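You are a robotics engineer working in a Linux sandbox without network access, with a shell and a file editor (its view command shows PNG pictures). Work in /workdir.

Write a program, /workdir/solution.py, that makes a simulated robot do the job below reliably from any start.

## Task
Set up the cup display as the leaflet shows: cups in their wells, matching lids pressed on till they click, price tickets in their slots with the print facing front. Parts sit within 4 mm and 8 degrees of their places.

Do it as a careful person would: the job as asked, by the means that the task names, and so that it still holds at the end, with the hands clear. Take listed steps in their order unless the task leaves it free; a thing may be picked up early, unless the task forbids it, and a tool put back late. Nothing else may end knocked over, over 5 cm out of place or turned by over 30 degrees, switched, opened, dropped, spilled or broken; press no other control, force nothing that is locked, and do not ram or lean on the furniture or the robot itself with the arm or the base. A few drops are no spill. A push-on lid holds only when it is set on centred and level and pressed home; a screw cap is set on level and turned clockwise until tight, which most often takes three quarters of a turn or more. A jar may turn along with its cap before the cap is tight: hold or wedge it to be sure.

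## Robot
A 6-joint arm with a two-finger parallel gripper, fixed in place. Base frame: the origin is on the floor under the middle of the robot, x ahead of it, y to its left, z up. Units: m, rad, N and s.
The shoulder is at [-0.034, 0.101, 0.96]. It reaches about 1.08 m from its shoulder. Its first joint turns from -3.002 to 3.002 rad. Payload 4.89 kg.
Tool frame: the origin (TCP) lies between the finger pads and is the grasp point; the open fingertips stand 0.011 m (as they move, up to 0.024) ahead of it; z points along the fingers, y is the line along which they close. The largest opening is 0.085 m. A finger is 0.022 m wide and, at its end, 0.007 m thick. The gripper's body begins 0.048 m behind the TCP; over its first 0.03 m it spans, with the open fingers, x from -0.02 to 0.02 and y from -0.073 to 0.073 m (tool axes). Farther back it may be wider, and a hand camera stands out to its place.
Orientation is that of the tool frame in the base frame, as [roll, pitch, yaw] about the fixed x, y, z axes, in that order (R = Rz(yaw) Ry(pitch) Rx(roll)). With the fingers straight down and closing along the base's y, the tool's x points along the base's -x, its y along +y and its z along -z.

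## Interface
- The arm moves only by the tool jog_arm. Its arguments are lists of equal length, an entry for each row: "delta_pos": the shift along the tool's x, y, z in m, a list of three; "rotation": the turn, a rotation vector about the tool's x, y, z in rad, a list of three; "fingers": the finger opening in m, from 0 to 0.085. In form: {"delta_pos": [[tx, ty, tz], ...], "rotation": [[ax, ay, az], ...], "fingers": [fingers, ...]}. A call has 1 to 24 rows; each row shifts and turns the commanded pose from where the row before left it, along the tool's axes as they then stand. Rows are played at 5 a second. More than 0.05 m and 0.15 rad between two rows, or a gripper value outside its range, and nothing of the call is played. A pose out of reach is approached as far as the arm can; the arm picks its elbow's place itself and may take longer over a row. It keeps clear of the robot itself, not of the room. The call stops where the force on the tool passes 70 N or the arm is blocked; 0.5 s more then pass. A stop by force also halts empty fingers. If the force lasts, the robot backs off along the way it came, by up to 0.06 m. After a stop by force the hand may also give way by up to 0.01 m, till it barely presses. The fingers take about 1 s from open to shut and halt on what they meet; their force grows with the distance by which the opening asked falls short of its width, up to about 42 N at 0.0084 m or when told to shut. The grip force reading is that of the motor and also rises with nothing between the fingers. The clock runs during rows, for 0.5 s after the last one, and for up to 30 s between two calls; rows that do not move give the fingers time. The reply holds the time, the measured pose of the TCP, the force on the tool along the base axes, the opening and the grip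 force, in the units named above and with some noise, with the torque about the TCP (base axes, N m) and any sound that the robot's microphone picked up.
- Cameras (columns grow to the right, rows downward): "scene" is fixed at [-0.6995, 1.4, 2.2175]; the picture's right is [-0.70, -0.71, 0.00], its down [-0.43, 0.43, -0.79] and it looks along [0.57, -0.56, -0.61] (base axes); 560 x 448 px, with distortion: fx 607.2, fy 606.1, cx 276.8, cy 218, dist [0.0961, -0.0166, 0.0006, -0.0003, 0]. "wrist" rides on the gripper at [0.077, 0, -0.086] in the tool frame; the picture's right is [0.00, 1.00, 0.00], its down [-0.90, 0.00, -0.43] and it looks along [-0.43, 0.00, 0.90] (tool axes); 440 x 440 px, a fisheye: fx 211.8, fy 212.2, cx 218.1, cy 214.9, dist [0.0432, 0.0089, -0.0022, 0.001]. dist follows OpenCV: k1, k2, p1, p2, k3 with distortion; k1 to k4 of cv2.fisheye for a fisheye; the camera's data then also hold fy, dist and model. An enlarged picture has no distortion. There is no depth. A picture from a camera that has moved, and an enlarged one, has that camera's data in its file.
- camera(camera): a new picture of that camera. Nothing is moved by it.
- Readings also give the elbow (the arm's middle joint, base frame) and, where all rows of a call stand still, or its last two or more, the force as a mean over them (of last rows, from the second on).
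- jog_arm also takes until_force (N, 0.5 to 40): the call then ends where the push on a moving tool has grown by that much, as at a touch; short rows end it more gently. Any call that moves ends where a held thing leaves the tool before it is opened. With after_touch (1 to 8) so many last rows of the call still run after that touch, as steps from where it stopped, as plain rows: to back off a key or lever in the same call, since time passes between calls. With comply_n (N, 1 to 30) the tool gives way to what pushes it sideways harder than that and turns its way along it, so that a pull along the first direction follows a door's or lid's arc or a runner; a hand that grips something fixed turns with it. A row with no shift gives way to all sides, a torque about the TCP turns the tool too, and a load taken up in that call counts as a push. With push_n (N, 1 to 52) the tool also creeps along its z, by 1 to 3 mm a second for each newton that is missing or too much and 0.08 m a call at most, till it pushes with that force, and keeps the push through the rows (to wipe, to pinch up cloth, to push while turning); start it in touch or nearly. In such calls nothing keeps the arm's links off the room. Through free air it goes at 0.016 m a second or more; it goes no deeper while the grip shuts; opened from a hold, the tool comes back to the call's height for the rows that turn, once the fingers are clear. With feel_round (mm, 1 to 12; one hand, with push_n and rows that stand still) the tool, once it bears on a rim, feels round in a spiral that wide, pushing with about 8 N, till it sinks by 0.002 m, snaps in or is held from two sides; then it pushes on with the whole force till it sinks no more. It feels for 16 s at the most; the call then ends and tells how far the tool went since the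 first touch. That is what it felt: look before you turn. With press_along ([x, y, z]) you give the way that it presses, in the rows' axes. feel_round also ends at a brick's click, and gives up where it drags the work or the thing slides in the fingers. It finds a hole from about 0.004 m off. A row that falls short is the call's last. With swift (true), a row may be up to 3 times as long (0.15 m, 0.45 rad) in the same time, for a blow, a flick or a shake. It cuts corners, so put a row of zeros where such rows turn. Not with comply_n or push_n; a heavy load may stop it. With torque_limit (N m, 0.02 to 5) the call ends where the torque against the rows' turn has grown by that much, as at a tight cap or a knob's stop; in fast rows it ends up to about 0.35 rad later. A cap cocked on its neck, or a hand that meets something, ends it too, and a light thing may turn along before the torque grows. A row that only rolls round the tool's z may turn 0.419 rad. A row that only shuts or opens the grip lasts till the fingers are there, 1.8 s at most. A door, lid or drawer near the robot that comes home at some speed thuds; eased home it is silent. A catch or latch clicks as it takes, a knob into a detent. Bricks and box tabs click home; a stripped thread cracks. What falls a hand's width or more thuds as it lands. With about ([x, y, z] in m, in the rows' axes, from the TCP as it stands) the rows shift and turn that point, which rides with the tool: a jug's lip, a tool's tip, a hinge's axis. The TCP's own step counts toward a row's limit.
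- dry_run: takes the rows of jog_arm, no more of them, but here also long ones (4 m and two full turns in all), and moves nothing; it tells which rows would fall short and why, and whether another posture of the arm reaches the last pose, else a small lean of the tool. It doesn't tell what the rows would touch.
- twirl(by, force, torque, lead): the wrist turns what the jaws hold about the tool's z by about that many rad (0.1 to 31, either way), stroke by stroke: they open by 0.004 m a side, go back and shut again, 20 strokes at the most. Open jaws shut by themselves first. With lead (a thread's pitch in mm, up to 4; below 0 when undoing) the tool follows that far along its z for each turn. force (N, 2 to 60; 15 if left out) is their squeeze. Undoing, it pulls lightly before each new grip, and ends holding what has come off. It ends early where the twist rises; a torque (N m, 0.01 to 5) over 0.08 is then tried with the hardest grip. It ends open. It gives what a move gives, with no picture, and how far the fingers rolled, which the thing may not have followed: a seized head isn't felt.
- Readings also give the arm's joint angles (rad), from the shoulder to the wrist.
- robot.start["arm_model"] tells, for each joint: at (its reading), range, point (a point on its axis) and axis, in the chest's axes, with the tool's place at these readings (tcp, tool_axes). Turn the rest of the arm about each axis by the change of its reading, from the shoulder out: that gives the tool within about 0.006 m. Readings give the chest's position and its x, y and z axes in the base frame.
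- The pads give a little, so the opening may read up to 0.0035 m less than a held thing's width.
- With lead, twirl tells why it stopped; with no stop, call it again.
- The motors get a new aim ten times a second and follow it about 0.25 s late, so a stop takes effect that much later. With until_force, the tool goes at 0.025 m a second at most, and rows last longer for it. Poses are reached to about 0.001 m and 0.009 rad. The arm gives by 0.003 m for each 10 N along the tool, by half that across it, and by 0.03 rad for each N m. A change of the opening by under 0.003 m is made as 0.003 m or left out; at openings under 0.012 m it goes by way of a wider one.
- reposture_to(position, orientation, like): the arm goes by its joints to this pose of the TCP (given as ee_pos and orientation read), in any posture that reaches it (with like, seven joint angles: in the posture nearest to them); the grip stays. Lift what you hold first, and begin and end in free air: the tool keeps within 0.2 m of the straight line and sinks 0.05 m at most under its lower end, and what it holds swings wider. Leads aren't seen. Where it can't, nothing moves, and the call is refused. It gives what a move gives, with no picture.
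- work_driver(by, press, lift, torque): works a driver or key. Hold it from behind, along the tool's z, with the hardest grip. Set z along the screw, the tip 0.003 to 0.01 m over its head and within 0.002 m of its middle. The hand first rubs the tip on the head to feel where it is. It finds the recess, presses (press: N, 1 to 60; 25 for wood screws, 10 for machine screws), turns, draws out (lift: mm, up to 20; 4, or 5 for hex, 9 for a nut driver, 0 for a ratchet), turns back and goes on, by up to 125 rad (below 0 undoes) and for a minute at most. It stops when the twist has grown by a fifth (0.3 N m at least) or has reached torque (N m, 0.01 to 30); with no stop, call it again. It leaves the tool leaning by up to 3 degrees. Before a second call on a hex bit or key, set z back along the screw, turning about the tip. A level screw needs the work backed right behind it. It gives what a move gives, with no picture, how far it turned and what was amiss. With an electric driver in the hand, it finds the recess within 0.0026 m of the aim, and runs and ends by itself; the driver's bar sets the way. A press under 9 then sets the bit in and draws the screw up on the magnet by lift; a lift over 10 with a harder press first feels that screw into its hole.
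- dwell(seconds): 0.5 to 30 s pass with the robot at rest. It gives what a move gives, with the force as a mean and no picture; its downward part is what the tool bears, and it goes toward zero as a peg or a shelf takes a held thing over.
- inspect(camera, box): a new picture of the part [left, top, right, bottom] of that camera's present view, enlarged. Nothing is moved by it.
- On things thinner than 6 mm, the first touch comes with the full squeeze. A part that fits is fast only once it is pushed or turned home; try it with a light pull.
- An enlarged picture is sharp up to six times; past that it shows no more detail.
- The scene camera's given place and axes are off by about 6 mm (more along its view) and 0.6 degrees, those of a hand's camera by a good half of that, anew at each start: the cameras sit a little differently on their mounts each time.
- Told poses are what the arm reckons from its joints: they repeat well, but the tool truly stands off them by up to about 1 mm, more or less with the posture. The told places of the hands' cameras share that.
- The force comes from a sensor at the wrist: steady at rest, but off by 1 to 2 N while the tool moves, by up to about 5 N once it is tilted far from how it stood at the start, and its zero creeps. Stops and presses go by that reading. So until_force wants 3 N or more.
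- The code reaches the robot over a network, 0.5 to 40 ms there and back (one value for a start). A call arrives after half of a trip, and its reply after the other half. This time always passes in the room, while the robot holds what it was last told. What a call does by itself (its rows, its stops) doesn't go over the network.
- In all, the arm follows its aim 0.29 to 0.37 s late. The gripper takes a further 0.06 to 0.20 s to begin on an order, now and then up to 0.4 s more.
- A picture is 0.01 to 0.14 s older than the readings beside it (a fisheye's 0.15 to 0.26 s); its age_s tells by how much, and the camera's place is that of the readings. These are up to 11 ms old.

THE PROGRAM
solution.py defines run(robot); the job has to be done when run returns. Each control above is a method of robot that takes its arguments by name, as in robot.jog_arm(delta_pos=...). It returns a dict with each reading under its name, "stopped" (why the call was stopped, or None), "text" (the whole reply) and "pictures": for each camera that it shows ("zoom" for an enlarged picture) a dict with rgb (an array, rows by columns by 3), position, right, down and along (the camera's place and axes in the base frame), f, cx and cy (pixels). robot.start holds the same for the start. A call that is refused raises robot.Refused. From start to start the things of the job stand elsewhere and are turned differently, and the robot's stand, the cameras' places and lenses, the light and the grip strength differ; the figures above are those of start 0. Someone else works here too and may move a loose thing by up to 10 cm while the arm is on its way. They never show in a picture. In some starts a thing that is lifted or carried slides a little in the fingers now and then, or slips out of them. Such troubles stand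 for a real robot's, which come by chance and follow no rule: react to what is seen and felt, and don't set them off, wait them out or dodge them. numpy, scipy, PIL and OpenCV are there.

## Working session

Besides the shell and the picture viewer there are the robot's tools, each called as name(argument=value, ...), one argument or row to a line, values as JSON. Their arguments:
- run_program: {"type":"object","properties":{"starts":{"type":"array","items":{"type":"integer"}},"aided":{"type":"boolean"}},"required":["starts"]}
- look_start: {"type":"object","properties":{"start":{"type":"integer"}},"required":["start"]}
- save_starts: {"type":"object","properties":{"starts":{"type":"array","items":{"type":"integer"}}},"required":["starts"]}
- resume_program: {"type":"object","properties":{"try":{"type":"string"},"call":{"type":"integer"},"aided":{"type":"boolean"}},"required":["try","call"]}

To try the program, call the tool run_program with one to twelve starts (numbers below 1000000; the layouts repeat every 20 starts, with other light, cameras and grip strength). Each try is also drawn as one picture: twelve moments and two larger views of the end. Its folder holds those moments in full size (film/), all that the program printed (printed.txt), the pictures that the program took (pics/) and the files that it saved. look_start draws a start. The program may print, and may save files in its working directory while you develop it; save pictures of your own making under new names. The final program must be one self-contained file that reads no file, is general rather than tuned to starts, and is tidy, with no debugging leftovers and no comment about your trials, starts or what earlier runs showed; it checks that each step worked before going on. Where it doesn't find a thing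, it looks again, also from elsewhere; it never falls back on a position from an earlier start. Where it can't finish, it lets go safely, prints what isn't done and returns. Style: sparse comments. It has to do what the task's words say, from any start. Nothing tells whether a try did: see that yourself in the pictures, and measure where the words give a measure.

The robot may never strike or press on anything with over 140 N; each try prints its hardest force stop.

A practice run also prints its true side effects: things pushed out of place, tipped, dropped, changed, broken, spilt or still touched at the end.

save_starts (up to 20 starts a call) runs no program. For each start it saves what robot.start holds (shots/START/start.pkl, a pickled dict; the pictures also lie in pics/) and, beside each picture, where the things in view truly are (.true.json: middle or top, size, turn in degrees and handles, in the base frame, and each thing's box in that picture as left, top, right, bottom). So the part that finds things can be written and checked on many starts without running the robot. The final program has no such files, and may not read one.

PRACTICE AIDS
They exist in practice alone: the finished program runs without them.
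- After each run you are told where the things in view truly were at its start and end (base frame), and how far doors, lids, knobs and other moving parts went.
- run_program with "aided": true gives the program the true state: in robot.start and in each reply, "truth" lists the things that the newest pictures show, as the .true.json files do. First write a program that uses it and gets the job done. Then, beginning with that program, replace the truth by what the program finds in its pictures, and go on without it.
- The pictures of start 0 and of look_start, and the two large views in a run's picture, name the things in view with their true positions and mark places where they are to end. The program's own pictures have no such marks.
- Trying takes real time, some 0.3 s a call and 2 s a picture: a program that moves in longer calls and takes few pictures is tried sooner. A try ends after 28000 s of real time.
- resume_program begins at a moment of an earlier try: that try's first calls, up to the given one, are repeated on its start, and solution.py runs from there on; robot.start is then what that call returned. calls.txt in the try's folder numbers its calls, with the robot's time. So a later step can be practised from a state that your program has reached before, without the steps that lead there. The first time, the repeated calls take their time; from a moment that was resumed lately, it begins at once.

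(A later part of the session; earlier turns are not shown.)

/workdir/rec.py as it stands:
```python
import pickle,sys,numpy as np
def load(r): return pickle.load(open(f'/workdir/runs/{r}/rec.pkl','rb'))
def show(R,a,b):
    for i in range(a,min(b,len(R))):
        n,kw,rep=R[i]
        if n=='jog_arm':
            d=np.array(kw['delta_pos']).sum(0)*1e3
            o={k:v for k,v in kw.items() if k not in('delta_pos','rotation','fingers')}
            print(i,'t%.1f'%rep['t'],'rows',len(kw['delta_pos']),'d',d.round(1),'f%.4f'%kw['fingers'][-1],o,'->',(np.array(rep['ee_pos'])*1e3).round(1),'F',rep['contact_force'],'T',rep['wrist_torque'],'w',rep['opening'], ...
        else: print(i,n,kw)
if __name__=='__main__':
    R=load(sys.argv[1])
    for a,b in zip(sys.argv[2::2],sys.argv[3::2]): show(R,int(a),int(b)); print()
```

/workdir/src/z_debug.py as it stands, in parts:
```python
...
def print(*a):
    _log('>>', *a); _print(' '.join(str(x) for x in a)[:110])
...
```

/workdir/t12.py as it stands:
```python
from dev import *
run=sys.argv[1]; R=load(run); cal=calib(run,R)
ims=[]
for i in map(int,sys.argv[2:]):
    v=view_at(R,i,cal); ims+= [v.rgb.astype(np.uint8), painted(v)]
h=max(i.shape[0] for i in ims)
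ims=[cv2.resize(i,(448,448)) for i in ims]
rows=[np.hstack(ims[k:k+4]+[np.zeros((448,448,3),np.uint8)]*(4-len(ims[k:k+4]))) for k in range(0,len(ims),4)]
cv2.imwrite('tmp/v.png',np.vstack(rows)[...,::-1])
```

run_program(
  starts=[17,18,19,21,22,23,24,25],
)

```text
start 17: the program ran to its end; ended at 527 s after 326 calls; force stops 0; side effects: none; picture: runs/014_start17/film.png
truly, at the start (base frame, m): yellow cup middle [0.76, 0.426, 0.749], turned -90.0 degrees; red cup middle [0.67, 0.357, 0.752], turned -90.0 degrees; green cup middle [0.84, 0.357, 0.754], turned -90.0 degrees; orange cup middle [0.67, 0.44, 0.757], turned -90.0 degrees; blue cup middle [0.84, 0.44, 0.76], turned -90.0 degrees; purple cup middle [0.755, 0.357, 0.762], turned -90.0 degrees; yellow price ticket middle [0.667, 0.115, 0.752], turned -90.0 degrees; red price ticket middle [0.667, -0.016, 0.752], turned -90.0 degrees; green price ticket middle [0.667, 0.245, 0.752], turned -90.0 degrees; orange price ticket middle [0.667, -0.081, 0.752], turned -90.0 degrees; blue price ticket middle [0.667, 0.049, 0.752], turned -90.0 degrees; purple price ticket middle [0.667, 0.18, 0.752], turned -90.0 degrees; yellow lid middle [0.665, -0.278, 0.737], turned -90.0 degrees; red lid middle [0.839, -0.278, 0.737], turned -90.0 degrees; green lid middle [0.752, -0.193, 0.737], turned -90.0 degrees; orange lid middle [0.839, -0.193, 0.737], turned -90.0 degrees
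truly, at the end (base frame, m): yellow cup middle [0.821, 0.252, 0.771], turned -89.0 degrees; red cup middle [0.821, 0.184, 0.774], turned -90.0 degrees; green cup middle [0.822, 0.117, 0.776], turned -91.0 degrees; orange cup middle [0.821, 0.048, 0.779], turned -90.0 degrees; blue cup middle [0.82, -0.02, 0.782], turned -90.0 degrees; purple cup middle [0.822, -0.087, 0.784], turned -91.0 degrees; yellow price ticket middle [0.751, 0.252, 0.755], turned -90.0 degrees; red price ticket middle [0.751, 0.184, 0.755], turned -90.0 degrees; green price ticket middle [0.751, 0.116, 0.755], turned -90.0 degrees; orange price ticket middle [0.751, 0.048, 0.755], turned -90.0 degrees; blue price ticket middle [0.751, -0.02, 0.755], turned -90.0 degrees; purple price ticket middle [0.751, -0.088, 0.755], turned -90.0 degrees; yellow lid middle [0.821, 0.252, 0.787], turned -90.0 degrees; red lid middle [0.821, 0.184, 0.792], turned -59.0 degrees; green lid middle [0.822, 0.117, 0.797], turned -90.0 degrees; orange lid middle [0.821, 0.048, 0.803], turned -130.0 degrees
The display is set up.

start 18: the program ran to its end; ended at 511 s after 317 calls; force stops 0; side effects: none; picture: runs/014_start18/film.png
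truly, at the start (base frame, m): yellow cup middle [0.555, 0.44, 0.749], turned -90.0 degrees; red cup middle [0.471, 0.342, 0.752], turned 103.0 degrees; green cup middle [0.64, 0.357, 0.754], turned -90.0 degrees; orange cup middle [0.47, 0.44, 0.757], turned -90.0 degrees; blue cup middle [0.64, 0.44, 0.76], turned -90.0 degrees; purple cup middle [0.555, 0.357, 0.762], turned -90.0 degrees; yellow price ticket middle [0.467, 0.115, 0.752], turned -90.0 degrees; red price ticket middle [0.467, -0.016, 0.752], turned -90.0 degrees; green price ticket middle [0.467, 0.245, 0.752], turned -90.0 degrees; orange price ticket middle [0.467, -0.081, 0.752], turned -90.0 degrees; blue price ticket middle [0.467, 0.049, 0.752], turned -90.0 degrees; purple price ticket middle [0.467, 0.18, 0.752], turned -90.0 degrees; yellow lid middle [0.465, -0.278, 0.737], turned -90.0 degrees; red lid middle [0.639, -0.278, 0.737], turned -90.0 degrees; green lid middle [0.552, -0.193, 0.737], turned -90.0 degrees; orange lid middle [0.639, -0.193, 0.737], turned -90.0 degrees
truly, at the end (base frame, m): yellow cup middle [0.621, 0.251, 0.771], turned -90.0 degrees; red cup middle [0.621, 0.183, 0.774], turned 103.0 degrees; green cup middle [0.621, 0.115, 0.776], turned -87.0 degrees; orange cup middle [0.622, 0.048, 0.779], turned -90.0 degrees; blue cup middle [0.622, -0.021, 0.782], turned -91.0 degrees; purple cup middle [0.622, -0.089, 0.784], turned -91.0 degrees; yellow price ticket middle [0.551, 0.251, 0.755], turned -90.0 degrees; red price ticket middle [0.551, 0.183, 0.755], turned -90.0 degrees; green price ticket middle [0.551, 0.116, 0.755], turned -90.0 degrees; orange price ticket middle [0.551, 0.048, 0.755], turned -90.0 degrees; blue price ticket middle [0.552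, -0.02, 0.755], turned -90.0 degrees; purple price ticket middle [0.551, -0.088, 0.755], turned -90.0 degrees; yellow lid middle [0.621, 0.251, 0.787], turned -90.0 degrees; red lid middle [0.621, 0.183, 0.792], turned -70.0 degrees; green lid middle [0.621, 0.115, 0.797], turned -89.0 degrees; orange lid middle [0.622, 0.048, 0.803], turned -130.0 degrees
The display is set up.

start 19: the program ran to its end; ended at 526 s after 314 calls; force stops 0; side effects: none; picture: runs/014_start19/film.png
truly, at the start (base frame, m): yellow cup middle [0.74, 0.432, 0.749], turned 8.0 degrees; red cup middle [0.687, 0.33, 0.752], turned -138.0 degrees; green cup middle [0.83, 0.342, 0.754], turned 105.0 degrees; orange cup middle [0.67, 0.44, 0.757], turned -90.0 degrees; blue cup middle [0.834, 0.421, 0.76], turned 8.0 degrees; purple cup middle [0.755, 0.357, 0.762], turned -90.0 degrees; yellow price ticket middle [0.667, 0.115, 0.752], turned -90.0 degrees; red price ticket middle [0.667, -0.016, 0.752], turned -90.0 degrees; green price ticket middle [0.667, 0.245, 0.752], turned -90.0 degrees; orange price ticket middle [0.667, -0.081, 0.752], turned -90.0 degrees; blue price ticket middle [0.667, 0.049, 0.752], turned -90.0 degrees; purple price ticket middle [0.667, 0.18, 0.752], turned -90.0 degrees; yellow lid middle [0.665, -0.278, 0.737], turned -90.0 degrees; red lid middle [0.839, -0.278, 0.737], turned -90.0 degrees; green lid middle [0.752, -0.193, 0.737], turned -90.0 degrees; orange lid middle [0.839, -0.193, 0.737], turned -90.0 degrees
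truly, at the end (base frame, m): yellow cup middle [0.821, 0.252, 0.771], turned 9.0 degrees; red cup middle [0.821, 0.184, 0.774], turned -137.0 degrees; green cup middle [0.821, 0.117, 0.776], turned 105.0 degrees; orange cup middle [0.82, 0.049, 0.779], turned -90.0 degrees; blue cup middle [0.821, -0.02, 0.782], turned 9.0 degrees; purple cup middle [0.822, -0.087, 0.784], turned -90.0 degrees; yellow price ticket middle [0.751, 0.252, 0.755], turned -90.0 degrees; red price ticket middle [0.752, 0.184, 0.755], turned -90.0 degrees; green price ticket middle [0.751, 0.116, 0.755], turned -90.0 degrees; orange price ticket middle [0.751, 0.048, 0.755], turned -90.0 degrees; blue price ticket middle [0.751, -0.02, 0.755], turned -90.0 degrees; purple price ticket middle [0.751, -0.087, 0.755], turned -90.0 degrees; yellow lid middle [0.821, 0.252, 0.787], turned -90.0 degrees; red lid middle [0.821, 0.184, 0.792], turned -59.0 degrees; green lid middle [0.821, 0.117, 0.797], turned -90.0 degrees; orange lid middle [0.82, 0.049, 0.803], turned -122.0 degrees
orange ticket: the way was cut short: stopped in row 6: the held thing left the tool; the commanded pose is no
The display is set up.

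start 21: the program ran to its end; ended at 1105 s after 582 calls; force stops 0; side effects: none; picture: runs/014_start21/film.png
truly, at the start (base frame, m): yellow cup middle [0.636, 0.472, 0.749], turned 77.0 degrees; red cup middle [0.57, 0.407, 0.752], turned -90.0 degrees; green cup middle [0.74, 0.407, 0.754], turned -90.0 degrees; orange cup middle [0.57, 0.49, 0.757], turned -90.0 degrees; blue cup middle [0.74, 0.49, 0.76], turned -90.0 degrees; purple cup middle [0.655, 0.407, 0.762], turned -90.0 degrees; yellow price ticket middle [0.567, 0.165, 0.752], turned -90.0 degrees; red price ticket middle [0.567, 0.034, 0.752], turned -90.0 degrees; green price ticket middle [0.567, 0.295, 0.752], turned -90.0 degrees; orange price ticket middle [0.567, -0.031, 0.752], turned -90.0 degrees; blue price ticket middle [0.567, 0.099, 0.752], turned -90.0 degrees; purple price ticket middle [0.567, 0.23, 0.752], turned -90.0 degrees; yellow lid middle [0.565, -0.228, 0.737], turned -90.0 degrees; red lid middle [0.739, -0.228, 0.737], turned -90.0 degrees; green lid middle [0.652, -0.143, 0.737], turned -90.0 degrees; orange lid middle [0.739, -0.143, 0.737], turned -90.0 degrees
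truly, at the end (base frame, m): yellow cup middle [0.72, 0.302, 0.771], turned 76.0 degrees; red cup middle [0.72, 0.234, 0.774], turned -89.0 degrees; green cup middle [0.72, 0.165, 0.776], turned -90.0 degrees; orange cup middle [0.72, 0.099, 0.779], turned -90.0 degrees; blue cup middle [0.72, 0.029, 0.782], turned -90.0 degrees; purple cup middle [0.722, -0.037, 0.784], turned -90.0 degrees; yellow price ticket middle [0.651, 0.302, 0.755], turned -90.0 degrees; red price ticket middle [0.651, 0.234, 0.755], turned -90.0 degrees; green price ticket middle [0.651, 0.166, 0.755], turned -90.0 degrees; orange price ticket middle [0.565, -0.125, 0.733], turned -180.0 degrees; blue price ticket middle [0.651, 0.031, 0.755], turned -90.0 degrees; purple price ticket middle [0.652, -0.038, 0.755], turned -90.0 degrees; yellow lid middle [0.72, 0.302, 0.787], turned -90.0 degrees; red lid middle [0.72, 0.234, 0.792], turned -58.0 degrees; green lid middle [0.72, 0.165, 0.797], turned -90.0 degrees; orange lid middle [0.72, 0.099, 0.803], turned -130.0 degrees
orange ticket: the way was cut short: stopped in row 5: the held thing left the tool; the commanded pose is no
orange ticket: the way was cut short: stopped in row 18: the held thing left the tool; the commanded pose is n
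orange ticket: it could not be taken
orange ticket: it could not be taken
orange ticket: it could not be taken
orange ticket: it could not be taken
Not done: orange ticket

start 22: the program ran to its end; ended at 526 s after 333 calls; force stops 0; side effects: none; picture: runs/014_start22/film.png
truly, at the start (base frame, m): yellow cup middle [0.705, 0.54, 0.749], turned -90.0 degrees; red cup middle [0.606, 0.475, 0.752], turned -46.0 degrees; green cup middle [0.79, 0.457, 0.754], turned -90.0 degrees; orange cup middle [0.62, 0.54, 0.757], turned -90.0 degrees; blue cup middle [0.79, 0.54, 0.76], turned -90.0 degrees; purple cup middle [0.705, 0.457, 0.762], turned -90.0 degrees; yellow price ticket middle [0.617, 0.215, 0.752], turned -90.0 degrees; red price ticket middle [0.617, 0.084, 0.752], turned -90.0 degrees; green price ticket middle [0.617, 0.345, 0.752], turned -90.0 degrees; orange price ticket middle [0.617, 0.019, 0.752], turned -90.0 degrees; blue price ticket middle [0.617, 0.149, 0.752], turned -90.0 degrees; purple price ticket middle [0.617, 0.28, 0.752], turned -90.0 degrees; yellow lid middle [0.615, -0.178, 0.737], turned -90.0 degrees; red lid middle [0.789, -0.178, 0.737], turned -90.0 degrees; green lid middle [0.702, -0.093, 0.737], turned -90.0 degrees; orange lid middle [0.789, -0.093, 0.737], turned -90.0 degrees
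truly, at the end (base frame, m): yellow cup middle [0.771, 0.352, 0.771], turned -90.0 degrees; red cup middle [0.77, 0.284, 0.774], turned -44.0 degrees; green cup middle [0.771, 0.216, 0.776], turned -90.0 degrees; orange cup middle [0.77, 0.149, 0.779], turned -88.0 degrees; blue cup middle [0.77, 0.081, 0.782], turned -90.0 degrees; purple cup middle [0.772, 0.013, 0.784], turned -90.0 degrees; yellow price ticket middle [0.701, 0.353, 0.755], turned -90.0 degrees; red price ticket middle [0.701, 0.285, 0.755], turned -90.0 degrees; green price ticket middle [0.701, 0.217, 0.755], turned -90.0 degrees; orange price ticket middle [0.701, 0.149, 0.755], turned -90.0 degrees; blue price ticket middle [0.701, 0.081, 0.755], turned -90.0 degrees; purple price ticket middle [0.701, 0.013, 0.755], turned -90.0 degrees; yellow lid middle [0.771, 0.352, 0.787], turned -90.0 degrees; red lid middle [0.77, 0.284, 0.792], turned -57.0 degrees; green lid middle [0.771, 0.216, 0.797], turned -89.0 degrees; orange lid middle [0.77, 0.149, 0.803], turned -128.0 degrees
The display is set up.

start 23: the program ran to its end; ended at 490 s after 308 calls; force stops 0; side effects: none; picture: runs/014_start23/film.png
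truly, at the start (base frame, m): yellow cup middle [0.705, 0.34, 0.749], turned -90.0 degrees; red cup middle [0.62, 0.257, 0.752], turned -90.0 degrees; green cup middle [0.782, 0.272, 0.754], turned -169.0 degrees; orange cup middle [0.62, 0.34, 0.757], turned -90.0 degrees; blue cup middle [0.79, 0.34, 0.76], turned -90.0 degrees; purple cup middle [0.705, 0.257, 0.762], turned -90.0 degrees; yellow price ticket middle [0.617, 0.015, 0.752], turned -90.0 degrees; red price ticket middle [0.617, -0.116, 0.752], turned -90.0 degrees; green price ticket middle [0.617, 0.145, 0.752], turned -90.0 degrees; orange price ticket middle [0.617, -0.181, 0.752], turned -90.0 degrees; blue price ticket middle [0.617, -0.051, 0.752], turned -90.0 degrees; purple price ticket middle [0.617, 0.08, 0.752], turned -90.0 degrees; yellow lid middle [0.615, -0.378, 0.737], turned -90.0 degrees; red lid middle [0.795, -0.364, 0.737], turned -81.0 degrees; green lid middle [0.702, -0.293, 0.737], turned -90.0 degrees; orange lid middle [0.789, -0.293, 0.737], turned -90.0 degrees
truly, at the end (base frame, m): yellow cup middle [0.771, 0.152, 0.771], turned -90.0 degrees; red cup middle [0.771, 0.084, 0.774], turned -90.0 degrees; green cup middle [0.77, 0.016, 0.776], turned -169.0 degrees; orange cup middle [0.77, -0.052, 0.779], turned -89.0 degrees; blue cup middle [0.771, -0.12, 0.782], turned -89.0 degrees; purple cup middle [0.772, -0.188, 0.784], turned -91.0 degrees; yellow price ticket middle [0.701, 0.152, 0.755], turned -90.0 degrees; red price ticket middle [0.701, 0.084, 0.755], turned -90.0 degrees; green price ticket middle [0.701, 0.016, 0.755], turned -90.0 degrees; orange price ticket middle [0.701, -0.052, 0.755], turned -90.0 degrees; blue price ticket middle [0.701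, -0.119, 0.755], turned -90.0 degrees; purple price ticket middle [0.7, -0.187, 0.755], turned -90.0 degrees; yellow lid middle [0.771, 0.152, 0.787], turned -90.0 degrees; red lid middle [0.771, 0.084, 0.792], turned 179.0 degrees; green lid middle [0.77, 0.016, 0.797], turned -90.0 degrees; orange lid middle [0.77, -0.052, 0.803], turned -130.0 degrees
The display is set up.

start 24: the program ran to its end; ended at 498 s after 302 calls; force stops 0; side effects: none; picture: runs/014_start24/film.png
truly, at the start (base frame, m): yellow cup middle [0.605, 0.44, 0.749], turned -90.0 degrees; red cup middle [0.502, 0.344, 0.752], turned 43.0 degrees; green cup middle [0.69, 0.357, 0.754], turned -90.0 degrees; orange cup middle [0.52, 0.44, 0.757], turned -90.0 degrees; blue cup middle [0.69, 0.44, 0.76], turned -90.0 degrees; purple cup middle [0.605, 0.357, 0.762], turned -90.0 degrees; yellow price ticket middle [0.517, 0.115, 0.752], turned -90.0 degrees; red price ticket middle [0.517, -0.016, 0.752], turned -90.0 degrees; green price ticket middle [0.517, 0.245, 0.752], turned -90.0 degrees; orange price ticket middle [0.517, -0.081, 0.752], turned -90.0 degrees; blue price ticket middle [0.517, 0.049, 0.752], turned -90.0 degrees; purple price ticket middle [0.517, 0.18, 0.752], turned -90.0 degrees; yellow lid middle [0.515, -0.278, 0.737], turned -90.0 degrees; red lid middle [0.689, -0.278, 0.737], turned -90.0 degrees; green lid middle [0.602, -0.193, 0.737], turned -90.0 degrees; orange lid middle [0.689, -0.193, 0.737], turned -90.0 degrees
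truly, at the end (base frame, m): yellow cup middle [0.671, 0.251, 0.771], turned -90.0 degrees; red cup middle [0.67, 0.184, 0.774], turned 44.0 degrees; green cup middle [0.672, 0.116, 0.776], turned -89.0 degrees; orange cup middle [0.672, 0.048, 0.779], turned -90.0 degrees; blue cup middle [0.672, -0.02, 0.782], turned -91.0 degrees; purple cup middle [0.672, -0.088, 0.784], turned -90.0 degrees; yellow price ticket middle [0.601, 0.252, 0.755], turned -90.0 degrees; red price ticket middle [0.601, 0.184, 0.755], turned -90.0 degrees; green price ticket middle [0.6, 0.116, 0.755], turned -90.0 degrees; orange price ticket middle [0.601, 0.048, 0.755], turned -90.0 degrees; blue price ticket middle [0.601, -0.019, 0.755], turned -90.0 degrees; purple price ticket middle [0.601, -0.087, 0.755], turned -90.0 degrees; yellow lid middle [0.671, 0.251, 0.787], turned -90.0 degrees; red lid middle [0.67, 0.184, 0.792], turned -59.0 degrees; green lid middle [0.672, 0.116, 0.797], turned -90.0 degrees; orange lid middle [0.672, 0.048, 0.803], turned -129.0 degrees
green ticket: it does not sit in its place
The display is set up.

start 25: the program ran to its end; ended at 510 s after 318 calls; force stops 0; side effects: none; picture: runs/014_start25/film.png
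truly, at the start (base frame, m): yellow cup middle [0.555, 0.49, 0.749], turned -90.0 degrees; red cup middle [0.47, 0.407, 0.752], turned -90.0 degrees; green cup middle [0.64, 0.407, 0.754], turned -90.0 degrees; orange cup middle [0.47, 0.49, 0.757], turned -90.0 degrees; blue cup middle [0.64, 0.49, 0.76], turned -90.0 degrees; purple cup middle [0.555, 0.407, 0.762], turned -90.0 degrees; yellow price ticket middle [0.467, 0.165, 0.752], turned -90.0 degrees; red price ticket middle [0.467, 0.034, 0.752], turned -90.0 degrees; green price ticket middle [0.467, 0.295, 0.752], turned -90.0 degrees; orange price ticket middle [0.467, -0.031, 0.752], turned -90.0 degrees; blue price ticket middle [0.467, 0.099, 0.752], turned -90.0 degrees; purple price ticket middle [0.467, 0.23, 0.752], turned -90.0 degrees; yellow lid middle [0.465, -0.228, 0.737], turned -90.0 degrees; red lid middle [0.631, -0.246, 0.737], turned 141.0 degrees; green lid middle [0.552, -0.143, 0.737], turned -90.0 degrees; orange lid middle [0.639, -0.143, 0.737], turned -90.0 degrees
truly, at the end (base frame, m): yellow cup middle [0.62, 0.301, 0.771], turned -90.0 degrees; red cup middle [0.62, 0.234, 0.774], turned -88.0 degrees; green cup middle [0.62, 0.166, 0.776], turned -88.0 degrees; orange cup middle [0.621, 0.098, 0.779], turned -90.0 degrees; blue cup middle [0.621, 0.029, 0.782], turned -87.0 degrees; purple cup middle [0.622, -0.038, 0.784], turned -90.0 degrees; yellow price ticket middle [0.551, 0.302, 0.755], turned -90.0 degrees; red price ticket middle [0.551, 0.234, 0.755], turned -90.0 degrees; green price ticket middle [0.551, 0.166, 0.755], turned -90.0 degrees; orange price ticket middle [0.551, 0.098, 0.755], turned -90.0 degrees; blue price ticket middle [0.551, 0.031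, 0.755], turned -90.0 degrees; purple price ticket middle [0.551, -0.037, 0.755], turned -90.0 degrees; yellow lid middle [0.62, 0.301, 0.787], turned -90.0 degrees; red lid middle [0.62, 0.234, 0.792], turned 144.0 degrees; green lid middle [0.62, 0.166, 0.797], turned -80.0 degrees; orange lid middle [0.621, 0.098, 0.803], turned -129.0 degrees
The display is set up.
```

```bash
cd /workdir; grep -n "" runs/014_start21/log.txt | sed -n '/confirm orange ticket/,$p' | grep -v "sees_stand True" | cut -c1-200 | awk '/orange/ || /!/ || /close_on/ || /set_down/' | head -60; echo; grep -n "" runs/014_start19/log.txt | grep "orange ticket\|!" | tail -12| cut -c1-200;  echo; grep -n -A6 "pick green ticket" runs/014_start24/log.txt | cut -c1-200; grep "green ticket" runs/014_start24/log.txt | tail -5| cut -c1-200
```

```text
114:  [246 395s] confirm orange ticket True sup [1.0] [566.88 -32.14 752.71] [ 0.   0.1 -0.1]
115:  [249 401s] close_on True w 0.0020 rise 45
116:  [249 401s] pick orange ticket w 0.0020 f 19 yaw -90 lean -0 final True in_hand [-0.16 -0.   30.18] [-127.3 -127.3    0.1]
117:   ! 250 402.1 [0.5838, -0.0069, 0.8342] stopped in row 5: the held thing left the tool; the commande None
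118:>> orange ticket: the way was cut short: stopped in row 5: the held thing left the tool; the commanded pose is now the measured one
120:  [257 414s] close_on True w 0.0020 rise 45
127:  [271 439s] close_on True w 0.0020 rise 45
134:  [287 466s] close_on True w 0.0020 rise 45
140:  [303 492s] locate orange ticket at [536.61 -36.39 747.96] True sup [0.4, 0.27, 0.77, 0.76, 0.77, 0.77, 0.76, 0.77] [540.81 -37.48 740.17] [103.8   0.3 147. ]
141:  [303 492s] search orange ticket [540.81 -37.48 740.17] [103.8   0.3 147. ]
142:  [305 498s] confirm orange ticket True sup [0.86] [541.21 -37.72 738.26] [103.8   0.2 146.9]
143:  [307 501s] confirm orange ticket True sup [0.86] [541.27 -37.67 738.23] [103.8   0.2 147. ]
144:  [312 510s] close_on True w 0.0440 rise 71
145:  [312 510s] pick orange ticket w 0.0440 f 10 yaw 0 lean -52 final False in_hand [-12.16  -0.    10.69] [177.6   0.  -29.6]
146:   ! 313 514.4 [0.5561, -0.0925, 0.8362] stopped in row 18: the held thing left the tool; the command thud
147:>> orange ticket: the way was cut short: stopped in row 18: the held thing left the tool; the commanded pose is now the measured one
148:  [321 527s] locate orange ticket at [ 564.32 -108.31  747.96] True sup [0.25, 0.26, 0.84, 0.84, 0.84, 0.84, 0.84, 0.52] [ 572.52 -109.32  733.96] [115.3 -22.3 115.3]
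149:  [321 527s] search orange ticket [ 572.52 -109.32  733.96] [115.3 -22.3 115.3]
150:  [323 533s] confirm orange ticket True sup [0.92] [ 572.66 -109.73  731.84] [115.7 -21.6 115.8]
151:  [328 543s] close_on True w 0.0440 rise 71
152:  [328 543s] pick orange ticket w 0.0440 f 9 yaw -21 lean -57 final False in_hand [-5.71 -0.   30.65] [-172.7   -0.    50.7]
154:  [335 559s] set_down [ 565.29 -143.35  750.8 ] [-9.   9.  89.7]
155:  [342 571s] locate orange ticket at [ 555.83 -125.65  747.96] True sup [0.3, 0.33, 0.33, 0.58, 0.59, 0.56, 0.45, 0.4, 0.6] [ 564.98 -125.88  733.97] [ 67.7  70.3 -67.7]
156:  [342 571s] search orange ticket [ 564.98 -125.88  733.97] [ 67.7  70.3 -67.7]
157:  [344 577s] confirm orange ticket False sup [1.0] [ 565.26 -126.76  732.1 ] [ 69.   69.5 -69. ]
158:  [350 589s] locate orange ticket at [ 556.37 -125.87  747.96] True sup [0.32, 0.33, 0.62, 0.62, 0.62, 0.42, 0.42, 0.62] [ 565.63 -126.11  733.97] [ 69.3  69.2 -69.3]
159:  [350 589s] search orange ticket [ 565.63 -126.11  733.97] [ 69.3  69.2 -69.3]
160:  [352 595s] confirm orange ticket False sup [0.94] [ 565.12 -126.71  733.73] [ 67.3  72.  -71.5]
161:  [358 607s] locate orange ticket at [ 555.63 -125.29  747.96] True sup [0.35, 0.33, 0.59, 0.62, 0.58, 0.42, 0.36, 0.63] [ 565.67 -125.94  733.97] [ 66.9  70.8 -66.9]
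162:  [358 607s] search orange ticket [ 565.67 -125.94  733.97] [ 66.9  70.8 -66.9]
163:  [360 613s] confirm orange ticket False sup [1.0] [ 565.06 -126.63  732.08] [ 69.   69.5 -69. ]
164:  [366 624s] locate orange ticket at [ 556.24 -125.56  747.96] True sup [0.33, 0.3, 0.55, 0.57, 0.56, 0.39, 0.43, 0.57] [ 565.31 -125.79  733.96] [ 68.3  69.9 -68.3]
165:  [366 624s] search orange ticket [ 565.31 -125.79  733.96] [ 68.3  69.9 -68.3]
166:  [368 630s] confirm orange ticket False sup [1.0] [ 565.14 -126.66  732.08] [ 69.   69.5 -69. ]
167:  [374 642s] locate orange ticket at [ 555.84 -125.51  747.96] True sup [0.33, 0.36, 0.64, 0.65, 0.63, 0.44, 0.44, 0.65] [ 565.53 -125.9   733.97] [ 69.1  69.4 -69.1]
168:  [374 642s] search orange ticket [ 565.53 -125.9   733.97] [ 69.1  69.4 -69.1]
169:  [376 649s] confirm orange ticket False sup [1.0] [ 564.92 -126.6   732.06] [ 69.   69.5 -69. ]
170:  [382 660s] locate orange ticket at [ 556.28 -125.49  747.96] True sup [0.32, 0.36, 0.33, 0.56, 0.58, 0.55, 0.39, 0.41, 0.58] [ 565.24 -125.6   733.97] [ 67.   70.8 -66.9]
171:  [382 660s] search orange ticket [ 565.24 -125.6   733.97] [ 67.   70.8 -66.9]
172:  [384 666s] confirm orange ticket False sup [1.0] [ 565.26 -126.69  732.09] [ 68.9  69.5 -68.9]
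173:  [390 678s] locate orange ticket at [ 556.16 -125.9   747.96] True sup [0.33, 0.49, 0.33, 0.56, 0.6, 0.58, 0.48, 0.42, 0.68] [ 565.78 -125.75  733.96] [ 68.8  69.6 -68.8]
174:  [390 678s] search orange ticket [ 565.78 -125.75  733.96] [ 68.8  69.6 -68.8]
175:  [392 684s] confirm orange ticket False sup [1.0] [ 565.22 -126.72  732.11] [ 69.   69.5 -69. ]
176:>> orange ticket: it could not be taken
177:  [398 696s] locate orange ticket at [ 556.24 -125.56  747.96] True sup [0.33, 0.33, 0.64, 0.63, 0.63, 0.46, 0.41, 0.63] [ 565.57 -125.91  733.96] [ 69.2  69.3 -69.2]
178:  [398 696s] search orange ticket [ 565.57 -125.91  733.96] [ 69.2  69.3 -69.2]
179:  [400 702s] confirm orange ticket False sup [1.0] [ 564.95 -126.77  732.11] [ 69.   69.5 -69. ]
180:  [406 714s] locate orange ticket at [ 556.02 -125.73  747.96] True sup [0.36, 0.5, 0.32, 0.56, 0.62, 0.56, 0.36, 0.44, 0.62] [ 565.35 -125.78  733.97] [ 66.8  70.9 -66.8]
181:  [406 714s] search orange ticket [ 565.35 -125.78  733.97] [ 66.8  70.9 -66.8]
182:  [408 720s] confirm orange ticket False sup [1.0] [ 565.14 -126.75  732.06] [ 69.   69.5 -69. ]
183:  [414 732s] locate orange ticket at [ 556.24 -125.28  747.96] True sup [0.33, 0.38, 0.29, 0.55, 0.58, 0.56, 0.38, 0.43, 0.57] [ 565.35 -125.92  733.96] [ 68.6  69.7 -68.6]
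184:  [414 732s] search orange ticket [ 565.35 -125.92  733.96] [ 68.6  69.7 -68.6]
185:  [416 738s] confirm orange ticket False sup [1.0] [ 565.28 -126.85  732.08] [ 69.   69.5 -69. ]
186:  [422 749s] locate orange ticket at [ 556.14 -126.03  747.96] True sup [0.35, 0.38, 0.62, 0.62, 0.62, 0.44, 0.43, 0.64] [ 565.27 -125.68  733.97] [ 67.   70.7 -67. ]
187:  [422 749s] search orange ticket [ 565.27 -125.68  733.97] [ 67.   70.7 -67. ]
188:  [424 756s] confirm orange ticket False sup [1.0] [ 565.04 -126.71  732.09] [ 69.   69.5 -68.9]
189:  [430 766s] locate orange ticket at [ 556.66 -125.99  747.96] True sup [0.32, 0.32, 0.58, 0.59, 0.58, 0.4, 0.41, 0.61] [ 564.99 -125.67  733.97] [ 67.7  70.3 -67.7]
190:  [430 766s] search orange ticket [ 564.99 -125.67  733.97] [ 67.7  70.3 -67.7]
191:  [432 773s] confirm orange ticket False sup [1.0] [ 565.05 -126.58  732.11] [ 68.9  69.5 -69. ]
192:  [438 784s] locate orange ticket at [ 556.03 -125.94  747.96] True sup [0.3, 0.3, 0.62, 0.63, 0.62, 0.39, 0.44, 0.62] [ 565.47 -125.85  733.97] [ 67.1  70.6 -67.1]

80:   ! 170 271.9 [0.8224, 0.1154, 0.8153]  snap
89:   ! 186 300.3 [0.8224, 0.1834, 0.8107]  snap
98:   ! 203 329.5 [0.8221, 0.2511, 0.8071]  snap
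115:  [240 395s] confirm orange ticket True sup [1.0] [667.31 -81.45 753.54] [ 0.1 -0.  -0. ]
117:  [243 401s] pick orange ticket w 0.0020 f 35 yaw -90 lean 0 final True in_hand [ 0.25 -0.   30.26] [-127.3 -127.3    0.1]
118:   ! 244 402.9 [0.7092, -0.0175, 0.8352] stopped in row 6: the held thing left the tool; the commande None
119:>> orange ticket: the way was cut short: stopped in row 6: the held thing left the tool; the commanded pose is now the measured one
141:  [292 489s] search orange ticket [667.02 -80.84 753.69] [ 0.   0.  -3.5]
142:  [294 493s] confirm orange ticket True sup [0.97] [667.63 -81.23 753.5 ] [ 0.  -0.1 -0.3]
144:  [297 499s] pick orange ticket w 0.0020 f 36 yaw -90 lean 0 final True in_hand [ 0.82  0.   29.49] [-127.3 -127.3    0.1]
148:  [307 518s] seated orange ticket True sup 0.98 [ 0.38 -0.22 -0.87] [-0.1 -0.1  0. ]
158:  [311 522s] seated orange ticket True sup 0.94 [ 0.29 -0.1  -1.08] [0.  0.1 0.1]

123:  [252 416s] pick green ticket w 0.0022 f 30 yaw -90 lean 0 final True in_hand [-0.04 -0.   30.04] [-127.3 -127.3    0. ]
124-  [254 419s] weigh_grip True w 0.0022 sup [] change [ 0.32 -0.2  -0.  ] [-0.  0.  0.]
125-  [254 419s] sees_stand True
126-  [257 424s] sink short -0.5 off [-0.34 -0.11] F [-0.4, 0.2, 0.3]
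127-  [261 432s] seated green ticket False sup 0.47 [-0.26 -0.17  0.19] [ 0.1 -0.3  0.1]
128->> green ticket: it does not sit in its place
129-  [263 436s] confirm red ticket True sup [1.0] [517.34 -16.59 753.31] [ 0.  -0.1 -0. ]
--
145:  [295 489s] pick green ticket w 0.0853 f 0 yaw -40 lean 14 final True in_hand None
146-  [297 492s] sees_stand True
147-  [297 492s] seated yellow lid True sup 0.97 [ 0.48  0.39 -0.49] [ 0.  -0.9 -0. ]
148-  [297 492s] seated red lid True sup 0.99 [ 0.21  0.4  -0.33] [ 0.1 -0.9 -0. ]
149-  [297 492s] seated yellow ticket True sup 0.85 [ 0.83  0.24 -1.09] [-0.2  0.7 -0.2]
150-  [297 492s] seated red ticket True sup 0.85 [ 0.7  -0.12 -1.03] [0.4 0.5 0.2]
151-  [299 494s] sees_stand True
>> green ticket: it does not sit in its place
  [295 489s] locate green ticket at [601.39 115.39 756.75] True sup [0.67, 0.67, 0.53, 0.52, 0.67, 0.66, 0.39] [600.72 115.42 756.08] [ 1.1 -1.3  0.5]
  [295 489s] search green ticket [600.72 115.42 756.08] [ 1.1 -1.3  0.5]
  [295 489s] pick green ticket w 0.0853 f 0 yaw -40 lean 14 final True in_hand None
  [299 494s] seated green ticket True sup 0.99 [-0.34 -0.13 -1.37] [-0.  -0.7 -0.1]
```

View /workdir/runs/014_start21/film.png

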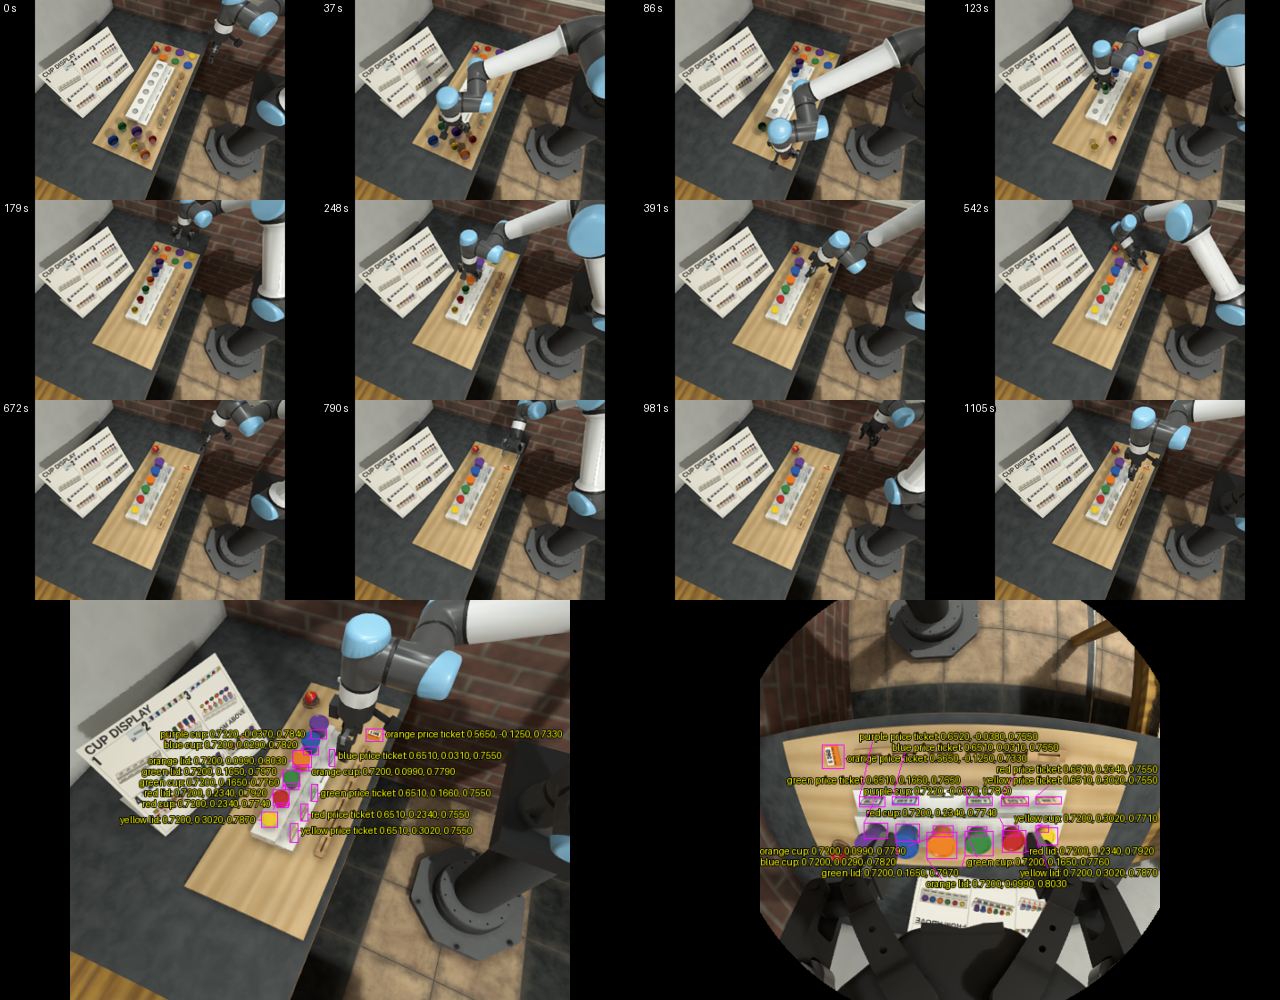

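```bash
cd /workdir && python3 - <<'EOF'
from rec import load
R=load('014_start21'); print([i for i,r in enumerate(R[290:362],290) if r[0]=='inspect'])
R=load('014_start24'); print([i for i,r in enumerate(R[255:300],255) if r[0]=='inspect'])
EOF
python3 t12.py 014_start21 340 342 344 305
```

```text
[297, 299, 301, 303, 305, 307, 317, 319, 321, 323, 331, 338, 340, 342, 344, 346, 348, 350, 352, 354, 356, 358, 360]
[261, 263, 268, 275, 277, 282, 291, 293, 295, 297, 299]
```

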